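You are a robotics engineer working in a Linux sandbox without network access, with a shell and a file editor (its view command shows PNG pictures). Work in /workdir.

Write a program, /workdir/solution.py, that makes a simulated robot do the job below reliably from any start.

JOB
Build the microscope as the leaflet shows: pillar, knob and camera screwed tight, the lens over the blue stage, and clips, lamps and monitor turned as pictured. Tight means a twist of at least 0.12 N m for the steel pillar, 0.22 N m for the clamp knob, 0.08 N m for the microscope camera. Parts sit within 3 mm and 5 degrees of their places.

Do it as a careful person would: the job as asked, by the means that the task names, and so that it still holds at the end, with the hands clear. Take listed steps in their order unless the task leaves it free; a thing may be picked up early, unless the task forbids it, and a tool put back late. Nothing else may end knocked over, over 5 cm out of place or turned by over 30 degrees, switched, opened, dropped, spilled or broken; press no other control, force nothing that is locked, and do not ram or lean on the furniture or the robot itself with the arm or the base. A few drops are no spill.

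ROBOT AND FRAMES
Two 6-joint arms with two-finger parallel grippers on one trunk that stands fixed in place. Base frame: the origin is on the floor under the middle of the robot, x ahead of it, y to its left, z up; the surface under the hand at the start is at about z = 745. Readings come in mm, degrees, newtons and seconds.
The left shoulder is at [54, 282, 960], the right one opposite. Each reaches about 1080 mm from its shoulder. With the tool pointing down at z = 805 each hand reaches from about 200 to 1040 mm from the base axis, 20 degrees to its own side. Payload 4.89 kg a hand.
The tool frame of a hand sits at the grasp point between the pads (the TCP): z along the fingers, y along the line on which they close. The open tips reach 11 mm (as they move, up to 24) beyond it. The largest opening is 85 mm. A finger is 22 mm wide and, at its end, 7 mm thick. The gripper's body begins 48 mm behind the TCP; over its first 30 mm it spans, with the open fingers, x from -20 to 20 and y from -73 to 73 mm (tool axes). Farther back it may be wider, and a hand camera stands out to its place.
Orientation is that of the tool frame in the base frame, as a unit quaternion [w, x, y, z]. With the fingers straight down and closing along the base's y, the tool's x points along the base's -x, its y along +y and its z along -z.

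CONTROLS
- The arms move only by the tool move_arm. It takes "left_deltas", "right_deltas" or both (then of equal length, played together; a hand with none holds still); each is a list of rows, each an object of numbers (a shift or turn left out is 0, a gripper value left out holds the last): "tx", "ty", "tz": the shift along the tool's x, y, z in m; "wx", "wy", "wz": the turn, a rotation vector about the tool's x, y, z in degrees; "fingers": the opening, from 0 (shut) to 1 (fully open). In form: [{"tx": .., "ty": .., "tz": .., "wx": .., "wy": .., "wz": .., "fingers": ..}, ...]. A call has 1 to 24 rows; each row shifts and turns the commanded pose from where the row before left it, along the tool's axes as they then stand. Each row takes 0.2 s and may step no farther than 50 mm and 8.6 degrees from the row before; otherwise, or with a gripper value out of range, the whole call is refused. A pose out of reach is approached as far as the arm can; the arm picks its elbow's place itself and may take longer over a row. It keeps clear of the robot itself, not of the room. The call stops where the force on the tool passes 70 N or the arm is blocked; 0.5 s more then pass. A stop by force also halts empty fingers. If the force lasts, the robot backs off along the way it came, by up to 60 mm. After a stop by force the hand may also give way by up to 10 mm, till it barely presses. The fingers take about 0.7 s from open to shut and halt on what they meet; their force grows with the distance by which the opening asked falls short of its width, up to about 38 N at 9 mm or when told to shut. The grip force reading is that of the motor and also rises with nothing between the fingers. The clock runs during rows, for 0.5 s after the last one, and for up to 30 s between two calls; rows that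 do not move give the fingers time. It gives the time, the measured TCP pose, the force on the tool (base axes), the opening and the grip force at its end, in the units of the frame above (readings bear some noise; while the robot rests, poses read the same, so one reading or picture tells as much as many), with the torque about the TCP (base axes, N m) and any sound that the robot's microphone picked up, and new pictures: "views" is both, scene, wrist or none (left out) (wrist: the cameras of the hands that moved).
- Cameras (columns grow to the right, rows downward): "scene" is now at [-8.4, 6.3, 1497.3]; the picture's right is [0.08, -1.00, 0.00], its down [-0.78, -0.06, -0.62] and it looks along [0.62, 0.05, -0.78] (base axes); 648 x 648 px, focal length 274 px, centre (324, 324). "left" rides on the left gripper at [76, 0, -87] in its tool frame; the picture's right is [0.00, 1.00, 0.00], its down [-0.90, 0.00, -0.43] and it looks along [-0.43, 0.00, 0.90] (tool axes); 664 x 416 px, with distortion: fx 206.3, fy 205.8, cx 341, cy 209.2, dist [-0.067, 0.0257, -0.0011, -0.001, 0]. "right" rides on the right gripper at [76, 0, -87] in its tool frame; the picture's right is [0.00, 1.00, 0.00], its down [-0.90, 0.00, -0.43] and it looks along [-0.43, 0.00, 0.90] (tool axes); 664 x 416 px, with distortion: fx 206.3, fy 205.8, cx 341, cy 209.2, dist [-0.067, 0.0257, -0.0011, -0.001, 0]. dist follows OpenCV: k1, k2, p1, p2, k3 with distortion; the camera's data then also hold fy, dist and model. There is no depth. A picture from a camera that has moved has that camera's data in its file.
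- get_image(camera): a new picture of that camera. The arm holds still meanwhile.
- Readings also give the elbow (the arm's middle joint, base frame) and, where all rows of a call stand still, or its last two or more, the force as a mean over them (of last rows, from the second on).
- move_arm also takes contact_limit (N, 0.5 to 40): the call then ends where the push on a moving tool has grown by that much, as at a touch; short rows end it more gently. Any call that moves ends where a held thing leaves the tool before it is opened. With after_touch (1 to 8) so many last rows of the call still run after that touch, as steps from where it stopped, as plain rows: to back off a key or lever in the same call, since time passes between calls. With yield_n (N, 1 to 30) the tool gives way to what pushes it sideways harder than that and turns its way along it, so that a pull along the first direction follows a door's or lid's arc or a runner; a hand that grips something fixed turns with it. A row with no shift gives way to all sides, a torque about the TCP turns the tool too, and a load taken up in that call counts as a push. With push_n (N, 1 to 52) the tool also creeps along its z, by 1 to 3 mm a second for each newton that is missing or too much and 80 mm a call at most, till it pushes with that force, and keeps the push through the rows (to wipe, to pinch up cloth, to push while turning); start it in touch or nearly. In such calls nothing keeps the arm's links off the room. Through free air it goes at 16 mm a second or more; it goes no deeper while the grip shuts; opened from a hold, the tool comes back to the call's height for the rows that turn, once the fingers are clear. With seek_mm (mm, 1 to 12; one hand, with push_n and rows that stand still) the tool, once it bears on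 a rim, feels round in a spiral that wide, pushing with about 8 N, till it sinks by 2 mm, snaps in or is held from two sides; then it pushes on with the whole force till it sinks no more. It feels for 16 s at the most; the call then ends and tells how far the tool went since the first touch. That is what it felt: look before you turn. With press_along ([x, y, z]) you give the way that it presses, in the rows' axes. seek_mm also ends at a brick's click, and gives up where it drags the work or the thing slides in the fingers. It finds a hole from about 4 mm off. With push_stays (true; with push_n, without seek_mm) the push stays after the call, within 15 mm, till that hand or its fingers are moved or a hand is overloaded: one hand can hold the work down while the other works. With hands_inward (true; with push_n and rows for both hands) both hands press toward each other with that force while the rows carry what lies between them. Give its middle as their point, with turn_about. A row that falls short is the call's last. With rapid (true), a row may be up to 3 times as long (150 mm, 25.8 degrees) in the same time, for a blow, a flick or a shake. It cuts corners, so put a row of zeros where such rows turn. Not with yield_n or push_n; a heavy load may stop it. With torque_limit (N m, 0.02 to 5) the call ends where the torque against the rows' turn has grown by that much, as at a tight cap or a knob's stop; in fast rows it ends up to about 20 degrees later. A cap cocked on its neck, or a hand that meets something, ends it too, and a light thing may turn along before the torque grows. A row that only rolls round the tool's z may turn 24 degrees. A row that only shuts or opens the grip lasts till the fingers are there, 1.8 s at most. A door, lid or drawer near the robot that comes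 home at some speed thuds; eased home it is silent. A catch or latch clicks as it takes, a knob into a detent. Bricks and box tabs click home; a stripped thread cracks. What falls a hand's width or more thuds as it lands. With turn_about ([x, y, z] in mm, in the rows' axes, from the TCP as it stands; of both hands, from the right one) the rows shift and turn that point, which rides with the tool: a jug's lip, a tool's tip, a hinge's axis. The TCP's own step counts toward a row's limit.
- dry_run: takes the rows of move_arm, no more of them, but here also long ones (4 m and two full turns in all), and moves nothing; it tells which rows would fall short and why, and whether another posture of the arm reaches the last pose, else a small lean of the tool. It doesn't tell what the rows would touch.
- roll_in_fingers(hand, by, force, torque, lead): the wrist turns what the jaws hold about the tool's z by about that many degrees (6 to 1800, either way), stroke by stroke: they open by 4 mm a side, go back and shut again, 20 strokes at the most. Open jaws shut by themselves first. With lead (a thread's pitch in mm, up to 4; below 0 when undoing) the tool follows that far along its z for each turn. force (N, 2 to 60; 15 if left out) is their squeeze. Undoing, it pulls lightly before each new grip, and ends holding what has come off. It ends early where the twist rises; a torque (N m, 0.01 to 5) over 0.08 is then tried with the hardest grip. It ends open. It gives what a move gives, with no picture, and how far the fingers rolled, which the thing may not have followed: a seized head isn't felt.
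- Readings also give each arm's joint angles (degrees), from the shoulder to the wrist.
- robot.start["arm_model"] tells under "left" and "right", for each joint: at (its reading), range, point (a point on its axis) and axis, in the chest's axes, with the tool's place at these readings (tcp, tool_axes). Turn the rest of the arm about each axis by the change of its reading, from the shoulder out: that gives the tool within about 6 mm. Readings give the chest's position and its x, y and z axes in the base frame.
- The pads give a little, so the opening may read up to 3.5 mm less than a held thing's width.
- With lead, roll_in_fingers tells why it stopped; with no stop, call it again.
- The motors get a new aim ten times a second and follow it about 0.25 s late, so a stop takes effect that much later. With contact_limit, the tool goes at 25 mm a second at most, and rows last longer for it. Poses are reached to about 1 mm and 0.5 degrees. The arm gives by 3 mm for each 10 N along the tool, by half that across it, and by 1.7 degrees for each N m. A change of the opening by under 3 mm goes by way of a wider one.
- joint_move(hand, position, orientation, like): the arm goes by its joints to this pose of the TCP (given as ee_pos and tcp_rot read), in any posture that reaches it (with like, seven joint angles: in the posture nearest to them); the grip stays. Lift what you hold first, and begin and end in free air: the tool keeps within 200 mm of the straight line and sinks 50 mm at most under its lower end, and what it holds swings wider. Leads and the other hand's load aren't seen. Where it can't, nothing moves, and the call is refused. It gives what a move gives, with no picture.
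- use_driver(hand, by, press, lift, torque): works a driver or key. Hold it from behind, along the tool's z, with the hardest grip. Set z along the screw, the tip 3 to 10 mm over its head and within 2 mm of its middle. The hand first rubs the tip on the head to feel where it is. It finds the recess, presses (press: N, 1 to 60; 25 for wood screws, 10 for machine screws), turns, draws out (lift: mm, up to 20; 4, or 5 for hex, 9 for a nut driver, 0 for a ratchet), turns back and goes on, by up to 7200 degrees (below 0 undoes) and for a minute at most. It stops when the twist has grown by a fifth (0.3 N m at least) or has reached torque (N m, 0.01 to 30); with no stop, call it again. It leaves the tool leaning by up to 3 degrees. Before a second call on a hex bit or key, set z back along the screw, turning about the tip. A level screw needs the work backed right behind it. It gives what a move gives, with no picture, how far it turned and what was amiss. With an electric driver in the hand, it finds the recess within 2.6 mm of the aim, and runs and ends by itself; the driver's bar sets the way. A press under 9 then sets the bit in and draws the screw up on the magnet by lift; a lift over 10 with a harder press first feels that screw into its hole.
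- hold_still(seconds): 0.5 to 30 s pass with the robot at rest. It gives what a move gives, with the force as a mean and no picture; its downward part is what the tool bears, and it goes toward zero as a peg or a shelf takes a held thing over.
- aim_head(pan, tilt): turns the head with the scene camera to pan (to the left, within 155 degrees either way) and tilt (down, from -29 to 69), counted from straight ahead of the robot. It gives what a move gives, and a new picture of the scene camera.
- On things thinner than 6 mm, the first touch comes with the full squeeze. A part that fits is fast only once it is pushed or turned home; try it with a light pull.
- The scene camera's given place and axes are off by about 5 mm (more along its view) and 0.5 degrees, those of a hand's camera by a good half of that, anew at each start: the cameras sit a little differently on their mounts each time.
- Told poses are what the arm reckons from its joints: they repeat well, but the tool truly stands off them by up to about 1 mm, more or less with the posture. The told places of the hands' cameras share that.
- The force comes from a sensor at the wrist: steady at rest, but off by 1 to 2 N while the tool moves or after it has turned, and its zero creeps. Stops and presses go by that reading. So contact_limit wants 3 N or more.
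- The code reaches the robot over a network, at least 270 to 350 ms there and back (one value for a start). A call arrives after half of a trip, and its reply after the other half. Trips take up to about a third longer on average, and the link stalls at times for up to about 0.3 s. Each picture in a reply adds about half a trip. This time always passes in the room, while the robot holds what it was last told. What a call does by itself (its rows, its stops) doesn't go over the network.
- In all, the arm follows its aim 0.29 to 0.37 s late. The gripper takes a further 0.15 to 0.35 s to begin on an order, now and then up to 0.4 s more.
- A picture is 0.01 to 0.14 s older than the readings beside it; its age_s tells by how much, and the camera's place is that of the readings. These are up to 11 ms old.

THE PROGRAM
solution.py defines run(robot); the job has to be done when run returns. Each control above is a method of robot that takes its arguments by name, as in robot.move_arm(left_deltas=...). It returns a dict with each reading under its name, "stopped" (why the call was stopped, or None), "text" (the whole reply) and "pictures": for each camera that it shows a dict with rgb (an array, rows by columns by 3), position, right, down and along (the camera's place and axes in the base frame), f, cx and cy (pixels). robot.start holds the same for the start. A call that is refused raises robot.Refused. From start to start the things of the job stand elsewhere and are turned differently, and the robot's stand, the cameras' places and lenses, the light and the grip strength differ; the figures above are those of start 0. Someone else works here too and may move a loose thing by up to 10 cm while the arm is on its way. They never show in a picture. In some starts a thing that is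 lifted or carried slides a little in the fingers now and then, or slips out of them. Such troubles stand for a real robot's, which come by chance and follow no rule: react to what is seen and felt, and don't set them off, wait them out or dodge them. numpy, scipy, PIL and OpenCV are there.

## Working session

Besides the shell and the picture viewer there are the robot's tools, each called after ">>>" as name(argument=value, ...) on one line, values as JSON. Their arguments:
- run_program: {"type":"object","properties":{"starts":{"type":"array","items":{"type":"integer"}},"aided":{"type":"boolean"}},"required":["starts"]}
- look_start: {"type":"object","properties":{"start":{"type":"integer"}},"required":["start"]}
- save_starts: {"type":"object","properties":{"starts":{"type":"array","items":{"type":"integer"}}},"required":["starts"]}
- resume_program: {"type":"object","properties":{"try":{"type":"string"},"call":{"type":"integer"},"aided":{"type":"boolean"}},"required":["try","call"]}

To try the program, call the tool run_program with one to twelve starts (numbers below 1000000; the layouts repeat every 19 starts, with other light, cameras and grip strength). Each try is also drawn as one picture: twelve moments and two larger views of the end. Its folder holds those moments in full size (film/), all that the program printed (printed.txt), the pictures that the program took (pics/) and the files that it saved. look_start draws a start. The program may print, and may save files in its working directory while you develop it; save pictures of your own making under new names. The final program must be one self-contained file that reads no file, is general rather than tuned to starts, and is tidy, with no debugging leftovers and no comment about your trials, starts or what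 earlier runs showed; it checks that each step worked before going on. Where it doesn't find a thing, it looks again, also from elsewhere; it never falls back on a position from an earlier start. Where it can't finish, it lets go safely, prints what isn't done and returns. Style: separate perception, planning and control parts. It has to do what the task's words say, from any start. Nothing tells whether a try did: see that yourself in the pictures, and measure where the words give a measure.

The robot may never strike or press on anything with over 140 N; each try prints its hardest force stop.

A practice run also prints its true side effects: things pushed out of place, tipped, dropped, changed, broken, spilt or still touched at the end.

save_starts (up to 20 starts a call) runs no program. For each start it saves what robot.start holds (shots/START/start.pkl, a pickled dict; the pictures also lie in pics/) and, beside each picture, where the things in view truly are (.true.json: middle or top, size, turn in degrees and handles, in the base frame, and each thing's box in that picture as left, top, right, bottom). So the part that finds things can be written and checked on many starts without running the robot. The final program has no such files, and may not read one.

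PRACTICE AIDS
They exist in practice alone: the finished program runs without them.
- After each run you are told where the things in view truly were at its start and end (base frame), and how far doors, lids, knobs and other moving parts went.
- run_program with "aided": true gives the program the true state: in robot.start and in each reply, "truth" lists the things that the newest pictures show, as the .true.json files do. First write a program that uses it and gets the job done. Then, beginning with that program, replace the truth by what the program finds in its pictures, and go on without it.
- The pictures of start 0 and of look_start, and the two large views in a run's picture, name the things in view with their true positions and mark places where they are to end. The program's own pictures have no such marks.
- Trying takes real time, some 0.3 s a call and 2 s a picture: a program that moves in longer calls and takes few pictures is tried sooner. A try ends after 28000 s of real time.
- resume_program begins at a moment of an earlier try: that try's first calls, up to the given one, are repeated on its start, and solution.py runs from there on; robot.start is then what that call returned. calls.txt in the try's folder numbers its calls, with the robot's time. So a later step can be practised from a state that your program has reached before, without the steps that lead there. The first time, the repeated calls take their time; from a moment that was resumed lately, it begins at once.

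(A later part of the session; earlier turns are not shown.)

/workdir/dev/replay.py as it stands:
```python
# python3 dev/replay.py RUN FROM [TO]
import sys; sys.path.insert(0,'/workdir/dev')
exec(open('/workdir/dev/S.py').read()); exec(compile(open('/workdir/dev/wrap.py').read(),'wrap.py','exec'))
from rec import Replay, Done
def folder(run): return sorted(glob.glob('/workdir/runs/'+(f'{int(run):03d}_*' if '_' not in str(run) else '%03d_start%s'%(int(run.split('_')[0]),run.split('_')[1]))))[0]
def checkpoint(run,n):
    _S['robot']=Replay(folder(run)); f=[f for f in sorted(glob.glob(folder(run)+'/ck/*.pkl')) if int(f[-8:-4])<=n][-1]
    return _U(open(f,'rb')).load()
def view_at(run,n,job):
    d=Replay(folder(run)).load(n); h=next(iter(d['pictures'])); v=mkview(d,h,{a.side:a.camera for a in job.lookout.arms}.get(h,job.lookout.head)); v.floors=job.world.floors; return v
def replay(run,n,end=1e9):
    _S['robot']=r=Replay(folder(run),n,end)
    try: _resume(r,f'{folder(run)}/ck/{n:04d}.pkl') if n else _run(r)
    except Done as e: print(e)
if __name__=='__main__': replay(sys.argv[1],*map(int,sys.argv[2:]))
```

```bash
cd /workdir; cat src/k_*.py
```

```text
# ======================================================================================
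# Control: handling the parts
# ======================================================================================

HOVER = 16          # height of a part over its host before it goes on
SHALLOW = 2.6       # the finger tips feel for the floor before they take a part that is no deeper between them
REGRIP_COST = 5.5   # a dearer way to the seat is worse than setting the part down and taking it anew


class Fitter:
    """Takes parts, puts them on their seats, turns them and screws them tight."""

    def __init__(self, lookout):
        self.lookout, self.world = lookout, lookout.world
        self.spoilt = []    # arms and tool poses with which a grip went wrong

    def spaces(self, thing, place=None):
        place = thing.middle if place is None else place
        return {arm: (self.lookout.space(arm, thing), self.lookout.arm_cost(arm, place)) for arm in self.lookout.arms}

    def workable(self, plans, thing, hover):
        """The first of the plans for which there are clear paths that the arm can follow, or None."""
        failed = self.spoilt[-3:]
        for plan in plans:
            if len(failed) > 25:
                break
            hold, arm = plan.hold, plan.arm
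            take, leave = plan.take.pose @ hold.tool, plan.leave.pose @ hold.tool
            if any(other is arm and sum(gap(pose, bad)) < 12 for other, bad in failed for pose in (take, leave)):
                continue
            space, back = self.lookout.space(arm, thing), shift(z=-standoff(hold, thing.shape))
            loaded = np.vstack([hand_balls(hold.width), balls(carry(inverse(hold.tool), thing.shape.skin), 0)])
            if not (space.way_out(take @ back, hand_balls(plan.take.opening), 3)
                    and (not hover or space.way_out(shift(z=3) @ take, loaded, 3)) and self.in_reach(arm, take, back)):
                failed.append((arm, take))
            elif not (space.way_out(leave @ back, hand_balls(plan.leave.opening), 3)
                      and (not hover or space.way_out(shift(z=hover) @ leave, loaded, 3))
                      and self.in_reach(arm, leave, back)):
                failed.append((arm, leave))
            else:
                return plan
        return None

    def in_reach(self, arm, tool, back):
        self.lookout.use(arm)
        return arm.can_reach([shift(z=60) @ tool @ back, tool @ back, tool, shift(z=100) @ tool])

    def ways_to_seat(self, thing, slot, pose, limit):
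        """Plans for taking a part from this pose straight to its seat."""
        lying = replace(thing, pose=pose)
        return transfers(lying, fitting_holds(lying, self.world), self.spaces(thing, lying.middle),
                         seat_goals(self.world, thing, slot), limit)

    def ways_down(self, thing, pose, goals_for, limit=np.inf):
        """Plans for taking a part from this pose to a free place."""
        lying = replace(thing, pose=pose)
        holds = holds_of(lying, thing.kind.grips, self.world)
        return transfers(lying, holds, self.spaces(thing, lying.middle), goals_for, limit)

    def way_aside(self, thing, slot):
        """A plan for setting a part down, if possible so that it can next be stood upright or taken to its seat."""
        world, kind, verdicts = self.world, thing.kind, {}
        anyhow, upright = rest_goals(world, thing), rest_goals(world, thing, [(0.0, UPRIGHT)])

        def leads_on(plan):
            pose = world.laid_flat(kind, plan.leave.pose)
            key = tuple(np.round(4 * pose[:3, 1 if kind.period else 2:]).ravel())
            if key not in verdicts and len(verdicts) < 40:
                sequels = [self.ways_to_seat(thing, slot, pose, REGRIP_COST - 0.5)]
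                sequels += [self.ways_down(thing, pose, upright)] * (kind.stands and bool(abs(pose[2, 2]) < 0.5))
                verdicts[key] = any(self.workable(itertools.islice(plans, 10), thing, HOVER) for plans in sequels)
            return verdicts.get(key)

        righting = self.ways_down(thing, thing.pose, upright, REGRIP_COST + 3 * thing.set_downs)
        first, second = itertools.tee(self.ways_down(thing, thing.pose, anyhow))
        choices = [righting] * (kind.stands and bool(thing.pose[2, 2] < 0.9))
        choices += [filter(leads_on, itertools.islice(first, 600)), second]
        return next(filter(None, (self.workable(plans, thing, HOVER) for plans in choices)), None)

    def bring(self, thing, slot):
        """Takes a loose part to its slot, or else to a place where it can be gripped better."""
        kind, views = thing.kind, self.study(thing)

        def to_seat(limit):
            return self.workable(self.ways_to_seat(thing, slot, thing.pose, limit), thing, kind.entry + HOVER)

        plan = to_seat(REGRIP_COST + 3 * thing.set_downs)
        aside = not plan and self.way_aside(thing, slot)
        plan = plan or aside or to_seat(4 * REGRIP_COST)
        if not plan:
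            raise Mishap(f"there is no way to take the {kind.name}")
        self.pick(plan, thing, views)
        if aside:
            self.set_down(plan)
        else:
            self.put_on(plan, slot)

    def make_room(self, thing):
        """Sets aside the nearest part that crowds this one, and tells whether there was one."""
        distances = {other: other.distance(thing.skin()).min() for other in self.world.loose_parts
                     if other is not thing and other.kind is not MONITOR}
        for other in sorted((other for other in distances if distances[other] < 45), key=distances.get):
            views = self.study(other)
            if plan := self.workable(self.ways_down(other, other.pose, rest_goals(self.world, other)), other, HOVER):
                self.pick(plan, other, views)
                self.set_down(plan)
                return True
        return False

    def way_on(self, arm, goals_for, hover, lift=0):
        """A plan for the part that is in the hand, or None. With a lift, the part is left so far above its goal."""
        space, hold = self.lookout.space(arm), arm.hold
        goals = [(cost + tilt_cost(goal @ hold.tool), shift(z=lift) @ goal) for cost, goal in goals_for(arm, hold)]
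        stations = (station(space, arm.load.at(goal), hold, held=True)
                    for cost, goal in sorted(goals, key=lambda option: option[0]) if np.isfinite(cost))
        for leave in itertools.islice(filter(None, stations), 20):
            tool, back = leave.pose @ hold.tool, shift(z=-standoff(hold, arm.load.shape))
            if any(space.paths(arm.aimed, shift(z=hover) @ tool, arm.carried)) and self.in_reach(arm, tool, back):
                return Transfer(arm, hold, leave=leave)
        return None

    def unload(self, arm, slot=None):
        """Goes on with a part that is still in the hand after a mishap: to its slot, or else to a free place."""
        thing, world = arm.load, self.world
        if plan := slot and self.way_on(arm, seat_goals(world, thing, slot), thing.kind.entry + HOVER):
            return self.put_on(plan, slot)
        choices = itertools.product((rest_goals(world, thing), goals_as_held(world, thing, arm.carried)), (0, 8))
        if plan := next(filter(None, (self.way_on(arm, goals, HOVER, lift) for goals, lift in choices)), None):
            return self.set_down(plan)
        arm.creep(shift(z=TABLE_HEIGHT - arm.aimed[2, 3]) @ arm.aimed, 2)
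        return self.let_go(Transfer(arm, arm.hold, leave=Station(thing.pose, arm.hold.width + 12, 0)), thing)

    def study(self, thing):
        """Looks closely at a loose part before it is handled. Gives the views."""
        before = thing.score
        views = self.lookout.examine(thing)
        self.expect(thing, views, before)
        return views

    def expect(self, thing, views, before):
        """Makes sure that a part, which had this score before, and its neighbours are still in their places."""
        gone = [thing] * bool(thing.score < np.clip(0.7 * before, POSSIBLE, LIKELY))
        gone += [other for other in self.world.gone_from(views[-1]) if other is not thing]
        if gone:
            self.lookout.lose(gone, views[-1:])
            raise Mishap(f"the {gone[0].kind.name} was not where it had been seen")

    def approach(self, plan, thing):
        """Brings the open fingers before a part, and gives the view from there."""
        self.lookout.use(plan.arm)
        tool = thing.pose @ plan.hold.tool @ shift(z=-standoff(plan.hold, thing.shape))
        plan.arm.set_fingers(plan.take.opening)
        self.lookout.go(plan.arm, [tool])
        return self.lookout.look(plan.arm)

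    def reach_round(self, plan, thing):
        """Slides the open fingers round a part."""
        arm, tool = plan.arm, thing.pose @ plan.hold.tool
        arm.travel([tool @ shift(z=6 - standoff(plan.hold, thing.shape))], 8)
        if not (arm.creep(tool @ shift(z=-12), 3) and arm.creep(tool, 1.5, 4)):
            if gap(arm.pose, tool)[0] > 2.5:
                self.spoilt.append((arm, tool))
                raise Mishap(f"the fingers met something on their way round the {thing.kind.name}")
            arm.follow([shift(z=1) @ arm.aimed])

    def close_on(self, plan, thing):
        if not plan.arm.pinch(plan.hold.width):
            self.spoilt.append((plan.arm, thing.pose @ plan.hold.tool))
            plan.arm.set_fingers(plan.take.opening)
            raise Mishap(f"the fingers did not close on the {thing.kind.name} as they should")

    def pick(self, plan, thing, views):
        arm, planned, before = plan.arm, thing.pose, thing.score
        views = [view for view in views if view.camera is arm.camera] + [self.approach(plan, thing)]
        self.world.confirm(thing, views)
        self.expect(thing, views, before)
        if max(gap(planned, thing.pose)) > 5:
            raise Mishap(f"the {thing.kind.name} lies otherwise than it seemed")
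        self.reach_round(plan, thing)
        tips = carry(thing.pose @ plan.hold.tool, tip_reach(plan.hold.width) * Z)
        if thing.skin()[:, 2].max() - tips[2] < SHALLOW:
            arm.set_fingers(plan.hold.width + 5)
            arm.creep(shift(z=-4) @ arm.aimed, 0.4, 3)
        grip = arm.pose
        self.close_on(plan, thing)
        off = inverse(thing.pose @ plan.hold.tool) @ grip
        arm.load, arm.hold = thing, replace(plan.hold, tool=plan.hold.tool @ shift(off[0, 3], 0, off[2, 3]))
        space = self.lookout.space(arm)
        rise = 24 if space.is_clear([grip, shift(z=120) @ grip], arm.carried, 3, leaving=True) else 3
        arm.haven = shift(z=rise) @ arm.aimed
        arm.travel([arm.haven], 4)

    def look_with_load(self, arm, goal):
        """Takes a view and finds in it how the load lies in the fingers, which has to suit the goal."""
        view, load = self.lookout.look(arm), arm.load
        view.load, expected = None, load.pose
        load.pose = pose_in_hand(load, arm.hold.grip, view)
        arm.hold = replace(arm.hold, tool=inverse(load.pose) @ arm.pose)
        view.load = load.at(load.pose)
        if max(gap(expected, load.pose)) > 5 and not station(self.lookout.space(arm), load.at(goal), arm.hold, True):
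            raise Mishap(f"the {load.kind.name} slid in the fingers")
        return view

    def let_go(self, plan, thing):
        arm, arm.load = plan.arm, None
        arm.set_fingers(plan.hold.width - 2, plan.hold.width + 3, plan.leave.opening)
        arm.travel([arm.aimed @ shift(z=-standoff(plan.hold, thing.shape))], 8)

    def set_down(self, plan):
        arm, thing, goal = plan.arm, plan.arm.load, plan.leave.pose
        self.lookout.go(arm, [shift(z=HOVER) @ goal @ arm.hold.tool])
        self.look_with_load(arm, goal)
        arm.travel([shift(z=8) @ goal @ arm.hold.tool], 5)
        arm.creep(shift(z=-3) @ goal @ arm.hold.tool, 0.8, 3.5)
        self.let_go(plan, thing)
        thing.pose, thing.set_downs = self.world.laid_flat(thing.kind, goal), thing.set_downs + 1

    def put_on(self, plan, slot):
        arm, thing, world, kind = plan.arm, plan.arm.load, self.world, slot.kind
        on_seat = inverse(shift(z=kind.proud) @ world.seat(slot)) @ plan.leave.pose
        host = world.all_of(slot.host)[0]

        def tool_at(height):
            return shift(z=height) @ world.seat(slot) @ on_seat @ arm.hold.tool

        self.lookout.go(arm, [tool_at(kind.entry + HOVER + rise) for rise in (30, 0)])
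        for height in (HOVER, 5):
            world.track(host, [self.look_with_load(arm, plan.leave.pose)])
            self.lookout.make_sure_of_base()
            arm.travel([tool_at(kind.entry + height)], 8)
        height = self.lower(arm, kind, tool_at(0))
        thing.slot = slot
        self.let_go(plan, thing)
        thing.pose = shift(z=height if kind.thread else 0) @ canonical(kind, world.seat(slot) @ on_seat)

    def lower(self, arm, kind, seated):
        """Pushes the load gently down to its seat, feeling for the hole if it catches. Gives the height left."""
        def height():
            return arm.pose[2, 3] - seated[2, 3]

        def down_to(level, step):
            drop = arm.aimed[2, 3] - seated[2, 3] - level
            return drop < 0.5 or arm.creep(shift(z=-drop) @ arm.aimed, step)

        home, start = kind.proud + np.clip((kind.entry - kind.proud) / 2, 1.8, 3), arm.aimed
        for _ in range(4):
            stages = [(max(kind.entry - 19, kind.proud - 1.5), 1), (kind.proud + 8, 3), (kind.proud - 1.5, 1)]
            if all(down_to(*stage) for stage in stages) or height() < home:
                return height()
            caught = height()
            arm.seek(8)
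            if height() < min(home, caught - 1):
                return height()
            if height() > max(caught - 1, kind.entry - 2):
                arm.travel([shift(z=4) @ arm.aimed, start], 2)
        raise Mishap(f"the {kind.name} does not go down to its seat")

    def inspect(self, thing, count):
        """Looks at a built-in part and refits it."""
        views = self.lookout.views_of(thing, count)
        self.world.track_seated(thing, views)
        self.lookout.make_sure_of_base()
        return views

    def swivel(self, thing, angle, views):
        """Turns a part on its pin, by the whole angle or as far as one hold allows."""
        kind = thing.kind
        clamped = kind is FOCUS_ARM and len(self.world.carried_by(thing)) > 1
        shares = (1, 0.7, 0.5, 0.3) if abs(angle) > 30 else (1,)
        goals = [(3 * (1 - share), thing.pose @ turn(share * angle * Z)) for share in shares]

        def turned(plan):
            return angle * shares[[goal is plan.leave.pose for _, goal in goals].index(True)]

        def sweeps(plan):
            tools = [pose @ plan.hold.tool for pose in [thing.pose] + arc(thing.pose, turned(plan), 8)]
            return can_sweep(self.lookout.space(plan.arm, thing), tools, hand_balls(plan.hold.width))

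        holds = holds_of(thing, LEVER_GRIPS if clamped else kind.grips[:2], self.world)
        plans = transfers(thing, holds, self.spaces(thing), lambda arm, hold: goals)
        plan = self.workable(filter(sweeps, plans), thing, 0)
        if not plan:
            raise Mishap(f"there is no way to turn the {kind.name}")
        self.grip_seated(plan, thing, views)
        self.close_on(plan, thing)
        held = inverse(thing.pose) @ plan.arm.aimed
        poses = arc(thing.pose, turned(plan), 0.5 if clamped else 4)
        plan.arm.follow([pose @ held for pose in poses])
        self.world.move(thing, poses[-1])
        thing.swivels += 1
        self.let_go(plan, thing)

    def grip_seated(self, plan, thing, views):
        views = [view for view in views if view.camera is plan.arm.camera] + [self.approach(plan, thing)]
        self.world.track(thing, views)
        self.lookout.make_sure_of_base()
        self.reach_round(plan, thing)

    def screw(self, thing, views, jammed=False):
        """Screws a part down till it takes its thread's torque; one that jammed on the way is undone a little first."""
        kind, thread = thing.kind, thing.kind.thread

        def stay(arm, hold):
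            return [(abs(arm.kinematics.roll_of(thing.pose @ hold.tool) - 60) / 60, thing.pose)]

        holds = [hold for hold in holds_of(thing, kind.grips, self.world) if hold.lean < 1]
        plan = self.workable(transfers(thing, holds, self.spaces(thing), stay), thing, 0)
        if not plan:
            raise Mishap(f"there is no way to screw the {kind.name}")
        arm = plan.arm
        self.grip_seated(plan, thing, views)
        seat = self.world.seat(thing.slot)
        arm.travel([frame(thing.pose[:3, 0], Z, [*seat[:2, 3], thing.pose[2, 3]]) @ plan.hold.tool], 3)
        if jammed:
            arm.roll(-360, replace(thread, torque=3 * thread.torque))
        calls = int(np.ceil(kind.proud / thread.pitch / 2)) + (0 if thread.press else 2)
        tight = any(arm.roll(720, thread) and arm.roll(45, thread) for _ in range(calls))
        if thread.press and not tight:
            tight = self.bear_down_and_twist(plan, thread.press) > thread.torque
        arm.travel([arm.aimed @ shift(z=-standoff(plan.hold, thing.shape))], 8)
        self.world.move(thing, frame(arm.pose[:3, 0], Z, seat[:3, 3]) if kind.period else seat)
        thing.tight = tight
        if not tight:
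            raise Mishap(f"the {kind.name} did not come tight")

    @staticmethod
    def bear_down_and_twist(plan, force):
        """Tightens a square part whose host would turn along if it were not pressed down. Gives the twist taken."""
        arm, clear_of_corners = plan.arm, 1.6 * plan.hold.width
        arm.set_fingers(clear_of_corners)
        if arm.kinematics.roll_of(arm.pose) < -60:
            arm.travel([arm.aimed @ turn(-90 * Z)])
        push = float(np.clip(force + arm.force[2], 1, 2 * force))
        twist = arm.press_and_twist(push) if arm.pinch(plan.hold.width) else arm.torque[2]
        arm.set_fingers(clear_of_corners)
        return twist - arm.torque[2]
```

```bash
cd /workdir; sed -n 330,763p runs/023_start79/trace.txt | grep -v "plan none" | cut -c1-160 | head -70; cat src/h_*.py
```

```text
 943 plan left lean90 w16 costs 3.8 0.0 0.0 open 28 28 0.1s
 948 confirm  small monitor sc0.84 tilt90 err[ 0.8  0.7 -0.3] truetilt90 [ 0. 0.1 -0.1 -0. -0. 0. ]
 953 pinch 16 16.8 [-0.6 -0.4  0.3]
 954 set down
 957   in hand 0.78 [ 0. 0. -0.1 -0.8 -0.1 0. ]
 959   touch 2.9 short [ 1.9 -0.6  1.3]
 961 ==  small monitor cpu176
 968 examine  small monitor sc0.76 tilt90 err[ 0.8  1.8 -0.3] truetilt90
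 970 plan left lean90 w16 costs 3.8 0.0 0.0 open 28 28 0.1s
 975 confirm  small monitor sc0.83 tilt90 err[ 1.   1.6 -0.4] truetilt90 [ 0.2 -0.2 -0. -0. -0. -0. ]
 980 pinch 16 16.8 [-0.4  0.1  0.2]
 981 set down
 984   in hand 0.74 [-0. 0.1 -0.1 -0.8 -0.2 0. ]
 986   touch 2.7 short [0.7 0.5 1.8]
 988 ==  small monitor cpu187
 995 examine  small monitor sc0.76 tilt90 err[ 0.4  1.3 -0.2] truetilt90
 997 plan left lean90 w16 costs 3.8 0.0 0.0 open 28 28 0.1s
1002 confirm  small monitor sc0.84 tilt90 err[ 0.5  1.3 -0.3] truetilt90 [ 0.2 0. -0.1 -0. -0. 0. ]
1007 pinch 16 16.8 [0.2 0.1 0.8]
1008 set down
1011   in hand 0.78 [-0. -0. -0.3 -0.9 0.1 0. ]
1013   touch 2.8 short [ 0.3 -1.3  2.7]
1015 ==  small monitor cpu200
1022 examine  small monitor sc0.77 tilt90 err[ 0.3  1.2 -0.2] truetilt90
1024 plan left lean90 w16 costs 3.8 0.0 0.0 open 28 28 0.1s
1029 confirm  small monitor sc0.84 tilt90 err[ 0.5  1.1 -0.3] truetilt90 [ 0.1 -0.1 -0.1 -0. -0. -0. ]
1034 pinch 16 16.8 [ 0.5 -0.6 -0.2]
1035 set down
1038   in hand 0.75 [ 0. 0. -0.2 -1.1 -0.2 0.1]
1040   touch 2.5 short [-0.3 -2.   0.7]
1042 ==  small monitor cpu211
1049 examine  small monitor sc0.76 tilt90 err[ 0.9  0.9 -0.3] truetilt90
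1051 plan left lean90 w16 costs 3.8 0.0 0.0 open 28 28 0.1s
1056 confirm  small monitor sc0.83 tilt90 err[ 1.1  0.8 -0.4] truetilt90 [ 0.2 -0.1 -0.1 -0. -0. 0. ]
1061 pinch 16 16.8 [-0.3  0.   0. ]
1062 set down
1065   in hand 0.78 [-0. -0. -0.3 -0.8 0. -0. ]
1067   touch 2.7 short [ 0.7 -1.4  1.9]
1069 ==  small monitor cpu221
1076 examine  small monitor sc0.74 tilt90 err[ 0.4  0.8 -0.2] truetilt90
1078 plan left lean90 w16 costs 3.8 0.0 0.0 open 28 28 0.1s
1083 confirm  small monitor sc0.83 tilt90 err[ 0.5  0.8 -0.3] truetilt90 [ 0.1 -0. -0.1 -0. -0. 0. ]
1088 pinch 16 16.8 [-0.6 -0.3  0.3]
1089 set down
1092   in hand 0.77 [ 0. 0.1 -0.1 -0.4 -0.2 0. ]
1094   touch 3.0 short [ 1.4 -0.4  2.5]
1096 ==  small monitor cpu232
1103 examine  small monitor sc0.76 tilt90 err[ 0.1  1.7 -0.2] truetilt90
1105 plan left lean90 w16 costs 3.8 0.0 0.0 open 28 28 0.1s
1110 confirm  small monitor sc0.83 tilt90 err[ 0.2  1.6 -0.3] truetilt90 [ 0.2 -0.1 -0. -0. -0. 0.1]
1115 pinch 16 16.8 [-0.6  0.9 -0.6]
1116 set down
1119   in hand 0.79 [ 0.1 0. -0.1 -0.4 -0.3 0. ]
1121   touch 2.6 short [2.3 1.  1.7]
1123 ==  small monitor cpu245
1130 examine  small monitor sc0.73 tilt90 err[ 0.6  1.3 -0.2] truetilt90
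1132 plan left lean90 w16 costs 3.8 0.0 0.0 open 28 28 0.1s
1137 confirm  small monitor sc0.83 tilt90 err[ 0.8  1.4 -0.3] truetilt90 [ 0.3 0.1 -0.2 -0. -0. 0.1]
1142 pinch 16 16.8 [ 0.  -0.1 -0.2]
1143 set down
1146   in hand 0.80 [-0.2 -0. -0.3 -0.9 -0.6 0.1]
1148   touch 2.7 short [-0.1  0.1  1.3]
1150 ==  small monitor cpu256
1157 examine  small monitor sc0.77 tilt90 err[ 0.7  1.4 -0.3] truetilt90
1159 plan left lean90 w16 costs 3.8 0.0 0.0 open 28 28 0.1s
1164 confirm  small monitor sc0.83 tilt90 err[ 0.7  1.4 -0.4] truetilt90 [-0. -0.1 -0.1 -0. -0. -0. ]
1169 pinch 16 16.8 [-0.4 -0.5  0. ]
1170 set down
1173   in hand 0.77 [ 0.1 0. -0. -0.4 -0.4 0.1]
1175   touch 2.7 short [1.3 0.2 0.3]


# ======================================================================================
# Planning: how to hold a part and where to take it
# ======================================================================================

MOST_TILT = 63      # of the tool from the vertical
SPOT_RADIUS = 35    # of the level patch on which a part is set down
EASY_REACH = 560    # how far ahead of the robot the arms work best
GRAZING = 0.2       # the least clearance of the fingers


@dataclass(eq=False)
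class Hold:
    tool: np.ndarray    # the tool's pose in the part's frame
    grip: Grip
    cost: float

    @property
    def width(self):
        return self.grip.width

    @property
    def lean(self):
        return angle_between(self.tool[:3, 2], -Z)


@dataclass(eq=False)
class Station:
    """A pose of the part at which the hand takes or leaves it, and how far the fingers open there."""
    pose: np.ndarray
    opening: int
    cost: float


@dataclass(eq=False)
class Transfer:
    arm: object
    hold: Hold
    take: Station = None
    leave: Station = None


def side_cost(world, arm, place):
    """Rises as a place lies farther on the other arm's side of the table."""
    return 2.5 * ramp((place[1] - world.table.pose[1, 3]) * np.sign(arm.kinematics.foot[1]), 0, -350)


def tilt_cost(tool):
    tilt = angle_between(tool[:3, 2], -Z)
    return 0.6 * (tilt / 45) ** 2 if tilt <= MOST_TILT else np.inf


def approaches(grip, pose):
    """The closing and pointing directions of the tool that suit a grip of a part at this pose."""
    axis = pose[:3, :3] @ grip.axis
    level = unit(np.cross(axis, Z)) if abs(axis[2]) < 0.995 else pose[:3, 1]
    first, step = (level, 15) if grip.across is None else (pose[:3, :3] @ grip.across, 180)
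    for closing in (carry(turn(angle * axis), first) for angle in range(0, 360, step)):
        for pointing in (carry(turn(angle * closing), -axis) for angle in range(0, 360, 15)):
            if abs(closing[2]) < 0.55 and -pointing[2] > np.cos(np.radians(MOST_TILT)):
                yield closing, pointing


def holds_of(thing, grips, world):
    """All ways to pinch a part by these grips with the finger tips above what it lies on."""
    holds, back = [], inverse(thing.pose)
    for grip in grips:
        a, axis, tip = carry(thing.pose, grip.a), thing.pose[:3, :3] @ grip.axis, tip_reach(grip.width)
        line = a + np.outer(fractions(grip.length, 0.5) * grip.length, axis)
        tips = np.array([(x, side * (grip.width / 2 + y), tip) for x in np.linspace(-1, 1, 5) * PAD_HALF_WIDTH
                         for side in (-1, 1) for y in (0, PAD_THICKNESS + 4)])
        for closing, pointing in approaches(grip, thing.pose):
            sideways = norm(np.cross(pointing, axis))
            first = frame(np.cross(closing, pointing), pointing, a + pointing * (9 * sideways - tip))
            for rank, spot in enumerate(grip.spots):
                ends = carry(first, tips) + spot * axis
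                sunk = max(0.0, (world.floor_heights(ends, 0.5) + 1.0 - ends[:, 2]).max())
                rise = unit(Z - axis * axis[2]) if abs(axis[2]) < 0.5 else -pointing
                tool = shift(*(spot * axis + rise * sunk / rise[2])) @ first
                x, _, z = carry(inverse(tool), line).T
                between_pads = (np.abs(x) < PAD_HALF_WIDTH - sideways) & (z < tip - sideways) & (z > tip - PAD_LENGTH)
                contact = grip.length * between_pads.mean()
                if contact > min(0.3 * grip.length, 3.5):
                    cost = (grip.cost + 0.12 * rank + 0.5 * sideways + 2.5 * abs(closing[2]) + tilt_cost(tool)
                            + 2.5 * ramp(contact, min(grip.length, 14), 0))
                    if thing.kind.balance:
                        lever = carry(thing.pose, thing.kind.balance) - line[between_pads].mean(0)
                        cost += 0.5 * (np.cross(lever, Z) @ closing / 30) ** 2
                    holds.append(Hold(back @ tool, grip, cost))
    return holds


def standoff(hold, shape):
    """How far the tool backs off from a hold to be clear of the part."""
    return float(np.clip(tip_reach(hold.width) - carry(inverse(hold.tool), shape.skin)[:, 2].min() + 14, 40, 110))


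def station(space, part, hold, held=False):
    """How the hand can come to, or go from, this hold; None if there is no room. It may brush a part that it held."""
    tool, shut = part.pose @ hold.tool, hand_balls(hold.width)
    if (abs(space.kinematics.roll_of(tool)) > 160 or space.room(tool, shut) < GRAZING
            or not held and part.distance(carry(tool, shut[:, :3])).min() < -1.2):
        return None
    options = []
    for rank, spare in enumerate(hold.grip.spares):
        hand, cost = hand_balls(hold.width + spare), 0.5 * rank
        for back in (0, 5, 12, 25, standoff(hold, part.shape)):
            pose = tool @ shift(z=-back)
            room = space.room(pose, hand)
            if room < GRAZING or part.distance(carry(pose, hand[:, :3])).min() < (-2 if held else 2):
                break
            cost += 0.5 * ramp(room, min(1 + 0.5 * back, 8), 0)
        else:
            options.append(Station(part.pose, hold.width + spare, cost))
            if cost < 0.5:
                break
    return min(options, key=lambda option: option.cost, default=None)


def transfers(thing, holds, spaces, goals_for, limit=np.inf):
    """Ways to take a thing to one of its goals, cheapest first; the costly checks are put off as long as possible.

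    `spaces` gives each arm's free space and cost, `goals_for` the costs and poses of the goals for an arm and a hold.
    """
    order, queue = itertools.count(), []

    def push(cost, plan, goal=None):
        if cost < limit:
            heapq.heappush(queue, (cost, next(order), plan, goal))

    for arm, hold in itertools.product(spaces, holds):
        push(spaces[arm][1] + hold.cost, Transfer(arm, hold))
    while queue:
        cost, _, plan, goal = heapq.heappop(queue)
        space, hold = spaces[plan.arm][0], plan.hold
        if plan.leave:
            yield plan
        elif plan.take:
            leave = station(space, thing.at(goal), hold)
            if leave:
                push(cost + leave.cost, replace(plan, leave=leave))
        elif take := station(space, thing, hold):
            roll = space.kinematics.roll_of(thing.pose @ hold.tool)
            for extra, goal in goals_for(plan.arm, hold):
                tool = goal @ hold.tool
                rolling = abs(space.kinematics.roll_of(tool) - roll) + abs(roll) / 2
                push(cost + take.cost + extra + tilt_cost(tool) + rolling / 900, replace(plan, take=take), goal)


def alike_for(kind, hold):
    """Of the turns that leave a part looking the same, the one with its held end on top and the hand on its y side."""
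    flip = turn(180 * X, kind.shape.middle * Z) if kind.reversible and hold.lean > 90 else UPRIGHT
    return kind.spin_near(-90 - heading((flip @ hold.tool)[:3, 2])) @ flip


def fitting_holds(thing, world):
    """The holds with which a part can go on its seat."""
    kind = thing.kind
    return [hold for hold in holds_of(thing, kind.grips, world)
            if min(hold.lean, 180 - hold.lean if kind.reversible else 180) <= kind.lean]


def seat_goals(world, thing, slot):
    """Poses in which a part may go on its seat. One that has to point a certain way can be turned there afterwards."""
    kind, seat = thing.kind, shift(z=slot.kind.proud) @ world.seat(slot)
    others = [other for other in world.things if other is not thing and other.kind not in (BASE, PILLAR, slot.host)]
    goals = [(1.2 + abs(yaw) / 120 if yaw and slot.slack else 0.0, seat @ turn(yaw * Z))
             for yaw in range(-180, 180, 15)]
    goals = [(cost, pose) for cost, pose in goals
             if all(other.distance(carry(pose, kind.shape.skin[::3])).min() > -1.5 for other in others) or not cost]
    return lambda arm, hold: [(cost, pose @ alike) for alike in [alike_for(kind, hold)] for cost, pose in goals]


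def free_spots(world, thing, count=10):
    """Level, roomy places near a part on which to set it down, with their costs."""
    low, high = world.table_area()
    spots = level_grid(low + (110, 200, 0), high - (130, 200, 0), 20, 0).reshape(-1, 3)
    spots[:, 2] = world.floor_heights(spots, SPOT_RADIUS)
    spots = spots[(spots[:, 2] - world.floor_heights(spots, -SPOT_RADIUS) < 1) & (spots[:, 2] < TABLE_HEIGHT + 14)]
    skins = np.vstack([other.skin()[::5] for other in world.things if other is not thing])
    room = cKDTree(skins[skins[:, 2] > TABLE_HEIGHT + 12, :2]).query(spots[:, :2])[0] - SPOT_RADIUS
    awkward = np.abs(spots[:, 0] - EASY_REACH) / 250
    costs = np.linalg.norm(spots - thing.middle, axis=1) / 500 + 1.5 * ramp(room, 80, 0) + awkward
    chosen = []
    for index in np.argsort(costs):
        if room[index] > 5 and len(chosen) < count and all(norm(spots[index] - spot) > 90 for _, spot in chosen):
            chosen.append((costs[index], spots[index]))
    return chosen


def useful_rests(thing):
    """Ways to leave a part for a better hold, with their costs: upright if it can be, else on its side, else as it is.

    A flat part may be let go on a slant, from which it settles upright.
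    """
    kind, size = thing.kind, thing.shape.high - thing.shape.low
    rests = [(0.0, UPRIGHT)] * kind.stands + [(2.5 + 6 * kind.stands, thing.pose)] * (not thing.set_downs)
    if size[2] < 0.4 * size[0]:
        return rests + [(slant / 20, turn(slant * X) @ turn(yaw * Z))
                        for slant in (30, 62) for yaw in np.arange(0, kind.period or 1, 45)]
    return rests + [(3.5 * kind.stands, rest) for rest in kind.rests if abs(rest[2, 2]) < 0.5]


def rest_goals(world, thing, rests=None):
    """Poses in which to set a part down, clear of all else."""
    kind, spots, rests = thing.kind, free_spots(world, thing), rests or useful_rests(thing)
    others = [Body(t.shape.fittings, t.pose) if t in world.boards else t for t in world.things if t is not thing]

    def is_free(pose):
        skin = carry(pose, thinned(kind.shape.skin, 80))
        return np.ptp(world.floor_heights(skin, 5)) < 1 and all(other.distance(skin).min() > 10 for other in others)

    @lru_cache(maxsize=None)
    def group(index):
        cost, rest = rests[index]
        poses = [turn(yaw * Z) @ laid(kind, rest) for yaw in range(0, 360, 30)]
        return [(cost + extra + (pose[0, 2] + 1) / 2, shift(*spot) @ pose)
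                for extra, spot in spots for pose in poses if is_free(shift(*spot) @ pose)]

    def goals_for(arm, hold):
        alike = alike_for(kind, hold)
        return [(cost + side_cost(world, arm, pose[:3, 3]), pose @ alike) for index, (_, rest) in enumerate(rests)
                if np.isfinite(tilt_cost(rest @ alike @ hold.tool)) for cost, pose in group(index)]

    return goals_for


def goals_as_held(world, thing, carried):
    """Poses in which a part, tilted as it now is, or else the hand that holds it, just touches a free place."""
    def goals_for(arm, hold):
        lowest = carry(thing.pose @ hold.tool, carried[:, :3])[:, 2].min()
        grounded = shift(*-thing.middle[:2], 3 - lowest) @ thing.pose
        return [(cost + side_cost(world, arm, spot), shift(*spot) @ turn(yaw * Z) @ grounded)
                for cost, spot in free_spots(world, thing) for yaw in range(0, 360, 30)]

    return goals_for


def arc(pose, angle, step=3.0):
    """The poses of a part as it turns about its own axis."""
    return [pose @ turn(part * Z) for part in np.linspace(0, angle, int(abs(angle) / step) + 3)[1:]]


def can_sweep(space, tools, carried):
    rolls = [space.kinematics.roll_of(tool) for tool in tools]
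    return np.abs(np.diff(rolls)).max() < 30 and all(space.room(tool, carried) > GRAZING for tool in tools)
```

```bash
cd /workdir; grep -n "MONITOR" -A8 src/b_kit.py | head -60; for r in 76 78 85 87 88 90 113; do echo == $r; grep "!!" runs/023_start$r/trace.txt | cut -c1-140; done
```

```text
179:MONITOR = Kind("small monitor", Shape([post(0, 50, 8, "dark", bore=3.3), Block((-54, 54), (-8, 8), (50, 118), "grey",
180-                                                                               soft=2)]),
181-               rests=(UPRIGHT, ON_SIDE, ON_OTHER_SIDE),
182-               grips=(waist(50, 118, 16, [92], across=Y), waist(0, 50, 16, [32, 24], cost=2.0)),
183-               lean=76, entry=18, play=(0.2, 1.0), balance=(0, 0, 80), stands=False)
184:SEARCH_ORDER = (MONITOR, FOCUS_ARM, CAMERA, PLATE, WASHER, LENS, SLEEVE, PILLAR, KNOB, LAMP, CLIP)
185:HOLDERS = {PEG_BOARD: (MONITOR, shift(-10, 109.5, 10)), PARTS_BOARD: (PILLAR, shift(-85, 97.5, 10))}
186-
187-
188-@dataclass(eq=False)
189-class Slot:
190-    """A place in the microscope: a seat in the frame of a host. `slack` is the turn allowed, if the turn matters."""
191-    kind: Kind
192-    host: Kind
193-    seat: np.ndarray
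--
213:    Slot(MONITOR, FOCUS_ARM, shift(78.5, 0, 13.8), 2.5))
== 76
 311 !! Mishap: the spot lamp was not where it had been seen.
 496 !! DROP focus arm [ 430.6 -218.5  983.8]
 499 !! Mishap: the focus arm slipped out of the fingers.
 697 !! DROP zoom lens [507.7  34.1 978.5]
 700 !! Mishap: the zoom lens slipped out of the fingers.
1046 !! END calls 1047 pictures 191 real 2460 cpu 192 mem 295
== 78
 106 !! DROP stage clip [450.7 208.  830.7]
 109 !! Mishap: the stage clip slipped out of the fingers.
 255 !! Mishap: the spot lamp slid in the fingers.
 517 !! DROP focus arm [ 536.8 -155.6  983.7]
 520 !! Mishap: the focus arm slipped out of the fingers.
 564 !! Mishap: there is no way to take the focus arm.
 580 !! Mishap: the zoom lens was not where it had been seen.
 627 !! Mishap: the focus arm was not where it had been seen.
 730 !! DROP clamp knob [ 746.8 -246.9  971.9]
 733 !! Mishap: the clamp knob slipped out of the fingers.
 860 !! Mishap: the zoom lens slipped out of the fingers.
 893 !! Mishap: the zoom lens slipped out of the fingers.
1151 !! END calls 1152 pictures 211 real 2727 cpu 250 mem 297
== 85
 211 !! Mishap: the spot lamp slid in the fingers.
 226 !! Mishap: the base was not where it had been seen.
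 361 !! DROP steel pillar [ 630.4 -164.2  855.3]
 364 !! Mishap: the steel pillar slipped out of the fingers.
 575 !! DROP clamp knob [ 549.9 -183.5  942.2]
 578 !! Mishap: the clamp knob slipped out of the fingers.
 923 !! END calls 924 pictures 175 real 2228 cpu 173 mem 295
== 87
 538 !! DROP brass washer [429.3 238.7 964.9]
 541 !! Mishap: the brass washer slipped out of the fingers.
 845 !! DROP small monitor [621.4 145.8 997.1]
 848 !! Mishap: the small monitor slipped out of the fingers.
1016 !! END calls 1017 pictures 188 real 2387 cpu 177 mem 294
== 88
  73 !! DROP stage plate [346.  365.5 918.3]
  76 !! Mishap: the stage plate slipped out of the fingers.
 502 !! DROP brass washer [342.7 258.4 965.8]
 505 !! Mishap: the brass washer slipped out of the fingers.
 780 !! DROP small monitor [554.6 256.1 998.1]
 783 !! Mishap: the small monitor slipped out of the fingers.
 877 !! END calls 878 pictures 160 real 2138 cpu 154 mem 300
== 90
 116 !! Mishap: the stage clip slid in the fingers.
 257 !! Mishap: the stage clip was not where it had been seen.
 307 !! Mishap: the stage clip was not where it had been seen.
 360 !! Mishap: the stage clip slid in the fingers.
 404 !! DROP spot lamp [495.7 137.  842.1]
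 407 !! Mishap: the spot lamp slipped out of the fingers.
 590 !! DROP steel pillar [ 557.  -234.8  902.8]
 593 !! Mishap: the steel pillar slipped out of the fingers.
 899 !! DROP zoom lens [ 645.9 -381.1  978.7]
 902 !! Mishap: the zoom lens slipped out of the fingers.
 965 !! Mishap: the microscope camera was not where it had been seen.
1171 !! END calls 1172 pictures 224 real 2901 cpu 413 mem 322
== 113
 181 !! Mishap: the spot lamp was not where it had been seen.
 379 !! DROP steel pillar [ 641.7 -225.4  862.9]
 382 !! Mishap: the steel pillar slipped out of the fingers.
 562 !! DROP brass washer [478.3 171.7 817.7]
 565 !! Mishap: the brass washer slipped out of the fingers.
 758 !! DROP microscope camera [ 676.  -379.2  831.4]
 761 !! Mishap: the microscope camera slipped out of the fingers.
 988 !! END calls 989 pictures 186 real 2360 cpu 167 mem 295
```

```bash
cd /workdir; for r in 87 88; do echo == $r; awk '/DROP small monitor/{f=1} f' runs/023_start$r/trace.txt | grep -v "plan none\|track\|confirm\|pinch" | cut -c1-140 | head -40; done; cat dev/R.py; ls runs/023_start79/ck | tail -20
```

```text
== 87
 845 !! DROP small monitor [621.4 145.8 997.1]
 848 !! Mishap: the small monitor slipped out of the fingers.
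 854   MOVED small monitor [ -15. -133.  -10.] yaw -5.0 tilt 0 0
 858 stock  small monitor sc0.40 tilt6 err[ 4.3 -2.3 -7.5] truetilt0 dyaw-179.7; missing []
 865 examine  small monitor sc0.43 tilt7 err[ 6.  -2.5 -4.7] truetilt0 dyaw-179.7
 865 ==  small monitor cpu147
 872 examine  small monitor sc0.48 tilt0 err[-0.3 -1.3 -0.7] truetilt0 dyaw-0.1
 874 plan left lean0 w16 costs 0.0 0.0 0.0 open 28 28 0.1s
 888   in hand 0.42 [-0.1 -0.1 -0. -0. -0.2 -1. ]
 890   in hand 0.61 [ 0. -0.2 -0. -0. -0. 0.6]
 894 lowered -0.8 force [ 0.2 -0.9  4.4]
 906 seated  small monitor sc0.57 tilt0 err[-1.  -1.4 -2.1] truetilt0 dyaw-0.4 off seat [ 0.2 0. -0.5 0. -0.2 -0.3]
 914 seated  stage clip sc0.44 tilt0 err[-0.5 -1.4 -0. ] truetilt0 dyaw-0.2 off seat [ 0.1 -0.3 -0.4 0.1 0.2 -0.3]
 920 seated  stage clip sc0.32 tilt0 err[-1.2 -0.7 -1. ] truetilt0 dyaw0.8 off seat [ 0. 0.3 -0.9 -0.1 0.1 0.6]
 927 seated  spot lamp sc0.61 tilt2 err[-0.1 -1.3 -1.5] truetilt3 dyaw0.2 off seat [-0. -0. -1.7 1.7 -1. 1.4]
 934 seated  spot lamp sc0.60 tilt2 err[-0.1 -0.7 -1.7] truetilt3 dyaw-0.9 off seat [ 0.1 -0.2 -1.7 -2.1 -0.2 -0.3]
 941 seated  focus arm sc0.43 tilt0 err[-1.1 -0.9 -0.3] truetilt0 dyaw0.1 off seat [-0.4 -0.3 -1.8 -0. -0. 1. ]
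 941 swivel -1.0
 943 plan right lean45 w50 costs 6.3 0.0 0.0 open 62 62 0.8s
 965 seated  focus arm sc0.43 tilt0 err[-1.  -1.2 -1.2] truetilt0 dyaw0.4 off seat [-0.1 -0.1 -2.3 -0. -0. 0.4]
 972 seated  small monitor sc0.55 tilt0 err[-0.5 -1.  -1.3] truetilt0 dyaw0.1 off seat [ 0.3 0. 0.4 -0.2 -0.2 -0.1]
 979 seated  stage clip sc0.40 tilt0 err[-0.2 -1.4  0.4] truetilt0 dyaw-0.0 off seat [ 0.2 -0.3 -0.4 0.1 0.1 -0.2]
 986 seated  stage clip sc0.37 tilt0 err[-1.2 -0.7 -0.7] truetilt0 dyaw-0.0 off seat [ 0. 0.4 -1.2 -0.2 0. -0.2]
 993 seated  spot lamp sc0.62 tilt2 err[-0.1 -1.3 -1.2] truetilt3 dyaw-0.3 off seat [-0. 0.1 -2. 1.8 -1. 0.9]
1000 seated  spot lamp sc0.60 tilt2 err[-0.  -0.7 -1.5] truetilt3 dyaw-0.9 off seat [ 0.1 -0.2 -2.1 -2.2 -0.2 -0.2]
1007 seated  focus arm sc0.43 tilt0 err[-0.8 -1.4 -1.2] truetilt0 dyaw0.4 off seat [-0.1 -0.2 -2.2 -0. 0. 0.3]
1014 seated  small monitor sc0.55 tilt0 err[-0.5 -1.1 -1.2] truetilt0 dyaw0.1 off seat [ 0.4 -0. 0.5 -0.1 -0.3 -0.1]
1016 !! END calls 1017 pictures 188 real 2387 cpu 177 mem 294
== 88
 780 !! DROP small monitor [554.6 256.1 998.1]
 783 !! Mishap: the small monitor slipped out of the fingers.
 788   MOVED small monitor [ 10. -52.   0.] yaw 24.0 tilt 0 0
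 792 stock  small monitor sc0.51 tilt0 err[-0.3 -0.  -0.3] truetilt0 dyaw179.8; missing []
 792 ==  small monitor cpu139
 799 examine  small monitor sc0.66 tilt0 err[-0.2 -0.2 -0.6] truetilt0 dyaw-0.1
 801 plan left lean0 w16 costs 0.0 0.0 0.0 open 28 28 0.1s
 815   in hand 0.46 [-0.1 0.2 0. 0. -0.2 0.2]
 817   in hand 0.56 [-0.2 0.1 0. 0. -0.3 -0.2]
 821 lowered -0.4 force [ 0.4 -1.8  3.6]
 830 seated  small monitor sc0.49 tilt0 err[ 0.1 -0.1 -1.8] truetilt0 dyaw0.3 off seat [-0. 0. -0.5 0.1 -0.2 0.3]
 837 seated  stage clip sc0.55 tilt0 err[-1.1 -0.  -0.9] truetilt0 dyaw0.2 off seat [ 0.1 -0. -0.2 0. -0.1 -0.6]
 844 seated  stage clip sc0.38 tilt1 err[-0.5  0.7 -0.8] truetilt0 dyaw-0.6 off seat [ 0.3 0. -0.3 0. 0.6 -0.5]
 852 seated  spot lamp sc0.59 tilt3 err[-0.3 -0.1 -1.3] truetilt3 dyaw0.7 off seat [-0.2 0.6 -0.1 2.1 2. 0.8]
 860 seated  spot lamp sc0.62 tilt3 err[-0.3  0.4 -1.1] truetilt3 dyaw-0.2 off seat [ 0.4 0.1 -0.2 0.8 -2.4 -0.4]
 867 seated  focus arm sc0.48 tilt0 err[-0.4 -0.4  0.1] truetilt0 dyaw0.0 off seat [-0.8 0.3 1. 0.1 0. 0.1]
 874 seated  small monitor sc0.58 tilt0 err[-0.3 -0.  -0.9] truetilt0 dyaw0.1 off seat [-0.2 0. 0.3 0.1 -0.4 0. ]
 877 !! END calls 878 pictures 160 real 2138 cpu 154 mem 300
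# usage: exec(open('/workdir/dev/R.py').read())
import sys,os,time
ARGS=sys.argv[1:]; sys.argv=['x']
exec(open('/workdir/dev/replay.py').read().split("if __name__")[0]); exec(open('/workdir/dev/why.py').read())
cv2.setNumThreads(1)
def pics_of(run,a=0,b=1e9): return [n for f in sorted(glob.glob(folder(run)+'/rec/*.pkl')) for n in [int(f[-8:-4])] if a<=n<=b and os.path.getsize(f)>6e4]
def cks_of(run): return [int(f[-8:-4]) for f in sorted(glob.glob(folder(run)+'/ck/*.pkl'))]
def truth_of(run,N):
    T=[]
    for n in N:
        for t in pickle.load(open(f'{folder(run)}/rec/{n:04d}.pkl','rb')).get('truth') or []:
            if not any(u['name']==t['name'] and norm(np.subtract(u['centre'],t['centre']))<5 for u in T): T.append(t)
    return T
def survey_of(run):
    n=cks_of(run)[0]; job=checkpoint(run,n); N=pics_of(run,1,n)[1:15]
    return job,[view_at(run,k,job) for k in N],truth_of(run,N)
def show(ims,cols=4,f='/tmp/a.png'): cv2.imwrite(f,mosaic(ims,cols))
0735.pkl
0765.pkl
0795.pkl
0802.pkl
0809.pkl
0844.pkl
0872.pkl
0897.pkl
0907.pkl
0934.pkl
0961.pkl
0988.pkl
1015.pkl
1042.pkl
1069.pkl
1096.pkl
1123.pkl
1150.pkl
1177.pkl
1204.pkl
```

```bash
cd /workdir; cat dev/wrap.py | head -90; cat dev/e5.py | head -30; cat build.py; grep -n "lean=" src/b_kit.py | cut -c1-150; grep -n "lean" src/b_kit.py | head -3
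```

```text
# ---- dev harness (appended by build.py --dev) ----
import sys as _sys, os as _os, pickle as _pk, time as _tm, traceback as _tb
_sys.path.insert(0,'/workdir/dev')
from rec import Recorder
np.set_printoptions(precision=1,suppress=True,linewidth=220)
_S={'robot':None,'truth':[], 'depth':0}
_named={n:v for n,v in list(globals().items()) if isinstance(v,Kind)}
_named.update({n+'.shape':v.shape for n,v in list(_named.items())}); _named.update({f'slot{i}':s for i,s in enumerate(LEAFLET_STEPS)})
_ids={id(v):n for n,v in _named.items()}
class _P(_pk.Pickler):
    def persistent_id(s,o):
        if o is _S['robot']: return 'robot'
        if isinstance(o,type) and globals().get(o.__name__) is o and o.__module__==Job.__module__: return 'class:'+o.__name__
        if isinstance(o,View): return 'view'
        return _ids.get(id(o))
class _U(_pk.Unpickler):
    def persistent_load(s,n): return _S['robot'] if n=='robot' else None if n=='view' else globals()[n[6:]] if n.startswith('class:') else _named[n]
def _say(*a): print('%4d'%(_S['robot'].n-1),' '*_S['depth'],*a,flush=True)
def _d(a,b,axes=None):
    axes=shift(*a[:3,3]) if axes is None else axes
    m=inverse(axes)@b@inverse(a)@axes; return str(np.r_[m[:3,3],rotvec_of(m)]).replace('  ',' ').replace('  ',' ')
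def _tr(th):
    T=[t for t in getattr(_S['robot'],'truth',[]) if t['name'].endswith(th.kind.name)]
    s=' %s sc%.2f tilt%.0f'%(th.kind.name,th.score,angle_between(th.pose[:3,2],Z))
    if not T: return s+' at %s'%th.middle
    t=min(T,key=lambda t:norm(th.middle-t['centre']))
    return s+' err%s truetilt%s'%(th.middle-t['centre'],t['tilt'])+(' dyaw%.1f'%wrap(heading(th.pose[:3,0])-t['yaw'],th.kind.period) if th.kind.period and t['tilt']<30 else '')
def _hook(owner,name,before=None,after=None):
    f=globals()[name] if owner is None else getattr(owner,name,None)
    if f is None: return
    def g(*a,**k):
        m=before(*a,**k) if before else None
        r=f(*a,**k)
        if after: after(m,r,*a,**k)
        return r
    if owner is None: globals()[name]=g
    else: setattr(owner,name,g)
def _ck(job,slot,*a):
    if not isinstance(_S['robot'],Recorder): return
    _os.makedirs('ck',exist_ok=True); _P(open('ck/%04d.pkl'%(_S['robot'].n-1),'wb')).dump(job)
exec(open('/workdir/dev/hooks.py').read())
def _resume(robot,path):
    job=_U(open(path,'rb')).load(); job.lookout.wake=lambda: job.lookout.__dict__.pop('wake')
    order=list(work_order())[job._n-1:]; globals()['work_order']=lambda: order; job._n-=1; job.do(); return job
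_run=run
def run(robot):
    _S['robot']=robot=Recorder(robot); t0=_tm.time(); cv2.setNumThreads(1)
    try:
        if robot.start['clock']>1:
            path=open('/workdir/dev/resume.txt').read().strip()
            if path.endswith('.py'): exec(open(path).read(),dict(globals(),robot=robot))
            else: robot.n=int(path[-8:-4])+1; _resume(robot,path)
        else: _run(robot)
    except Exception: print(_tb.format_exc()[-1500:])
    import resource
    print('END calls %d pictures %d real %.0f cpu %.0f mem %d'%(robot.n,robot.pics,_tm.time()-t0,_tm.process_time(),resource.getrusage(0).ru_maxrss/1000))

# practice only: lets go of chosen parts in mid-carry
_DROPS={85:[PILLAR,KNOB],87:[MONITOR,WASHER],76:[FOCUS_ARM,LENS],88:[WASHER,MONITOR,PLATE],90:[PILLAR,LENS,LAMP],78:[FOCUS_ARM,KNOB,CLIP],79:[SLEEVE,CAMERA,MONITOR],113:[WASHER,PILLAR,CAMERA]}
try: _no=int(_os.getcwd().split('start')[-1])
except ValueError: _no=0
_drops=list(_DROPS.get(_no,[])); _rng=np.random.default_rng(_no); _follow=Arm.follow
def _xfollow(arm,poses,**k):
    if arm.load and arm.load.kind in _drops and _sys._getframe(2).f_code.co_name=='go':
        _drops.remove(arm.load.kind); n=int(_rng.uniform(0,0.7)*len(poses))
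        _follow(arm,poses[:n+1],**k); _say('!! DROP',arm.load.kind.name,arm.load.middle)
        arm.set_fingers(arm.hold.width+6); arm.set_fingers(arm.hold.width-12); arm.send([{}]*2); arm.check_load()
    return _follow(arm,poses,**k)
Arm.follow=_xfollow
import glob,sys
s=''.join(open(f).read() for f in sorted(glob.glob('/workdir/src/*.py')))
if '--dev' in sys.argv: s+=open('/workdir/dev/wrap.py').read().replace("exec(open('/workdir/dev/hooks.py').read())",open('/workdir/dev/hooks.py').read())
for a in sys.argv[1:]:
    if a.endswith('.py'): s+=open(a).read()
compile(s,'solution.py','exec'); open('/workdir/solution.py','w').write(s); print(s.count('\n'),'lines')
136:             grips=(waist(0, 6, 57, [2.0]),), lean=1, entry=2.4, proud=0.7, play=(0.3, 0.01))
148:            lean=66, entry=17.6, play=(0.25, 1.5), stands=False,
152:              lean=61, entry=12, proud=6, thread=Thread(1.5, 0.2), balance=(0, 0, 66), clarity=0.8)
164:              reversible=True, grips=(waist(0, 3, 34, [-2.0]),), lean=1, entry=16, proud=2.3)
183:               lean=76, entry=18, play=(0.2, 1.0), balance=(0, 0, 80), stands=False)
93:    lean: float = 16.0          # how far from its axis the tool may point when fitting it
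136:             grips=(waist(0, 6, 57, [2.0]),), lean=1, entry=2.4, proud=0.7, play=(0.3, 0.01))
148:            lean=66, entry=17.6, play=(0.25, 1.5), stands=False,
```

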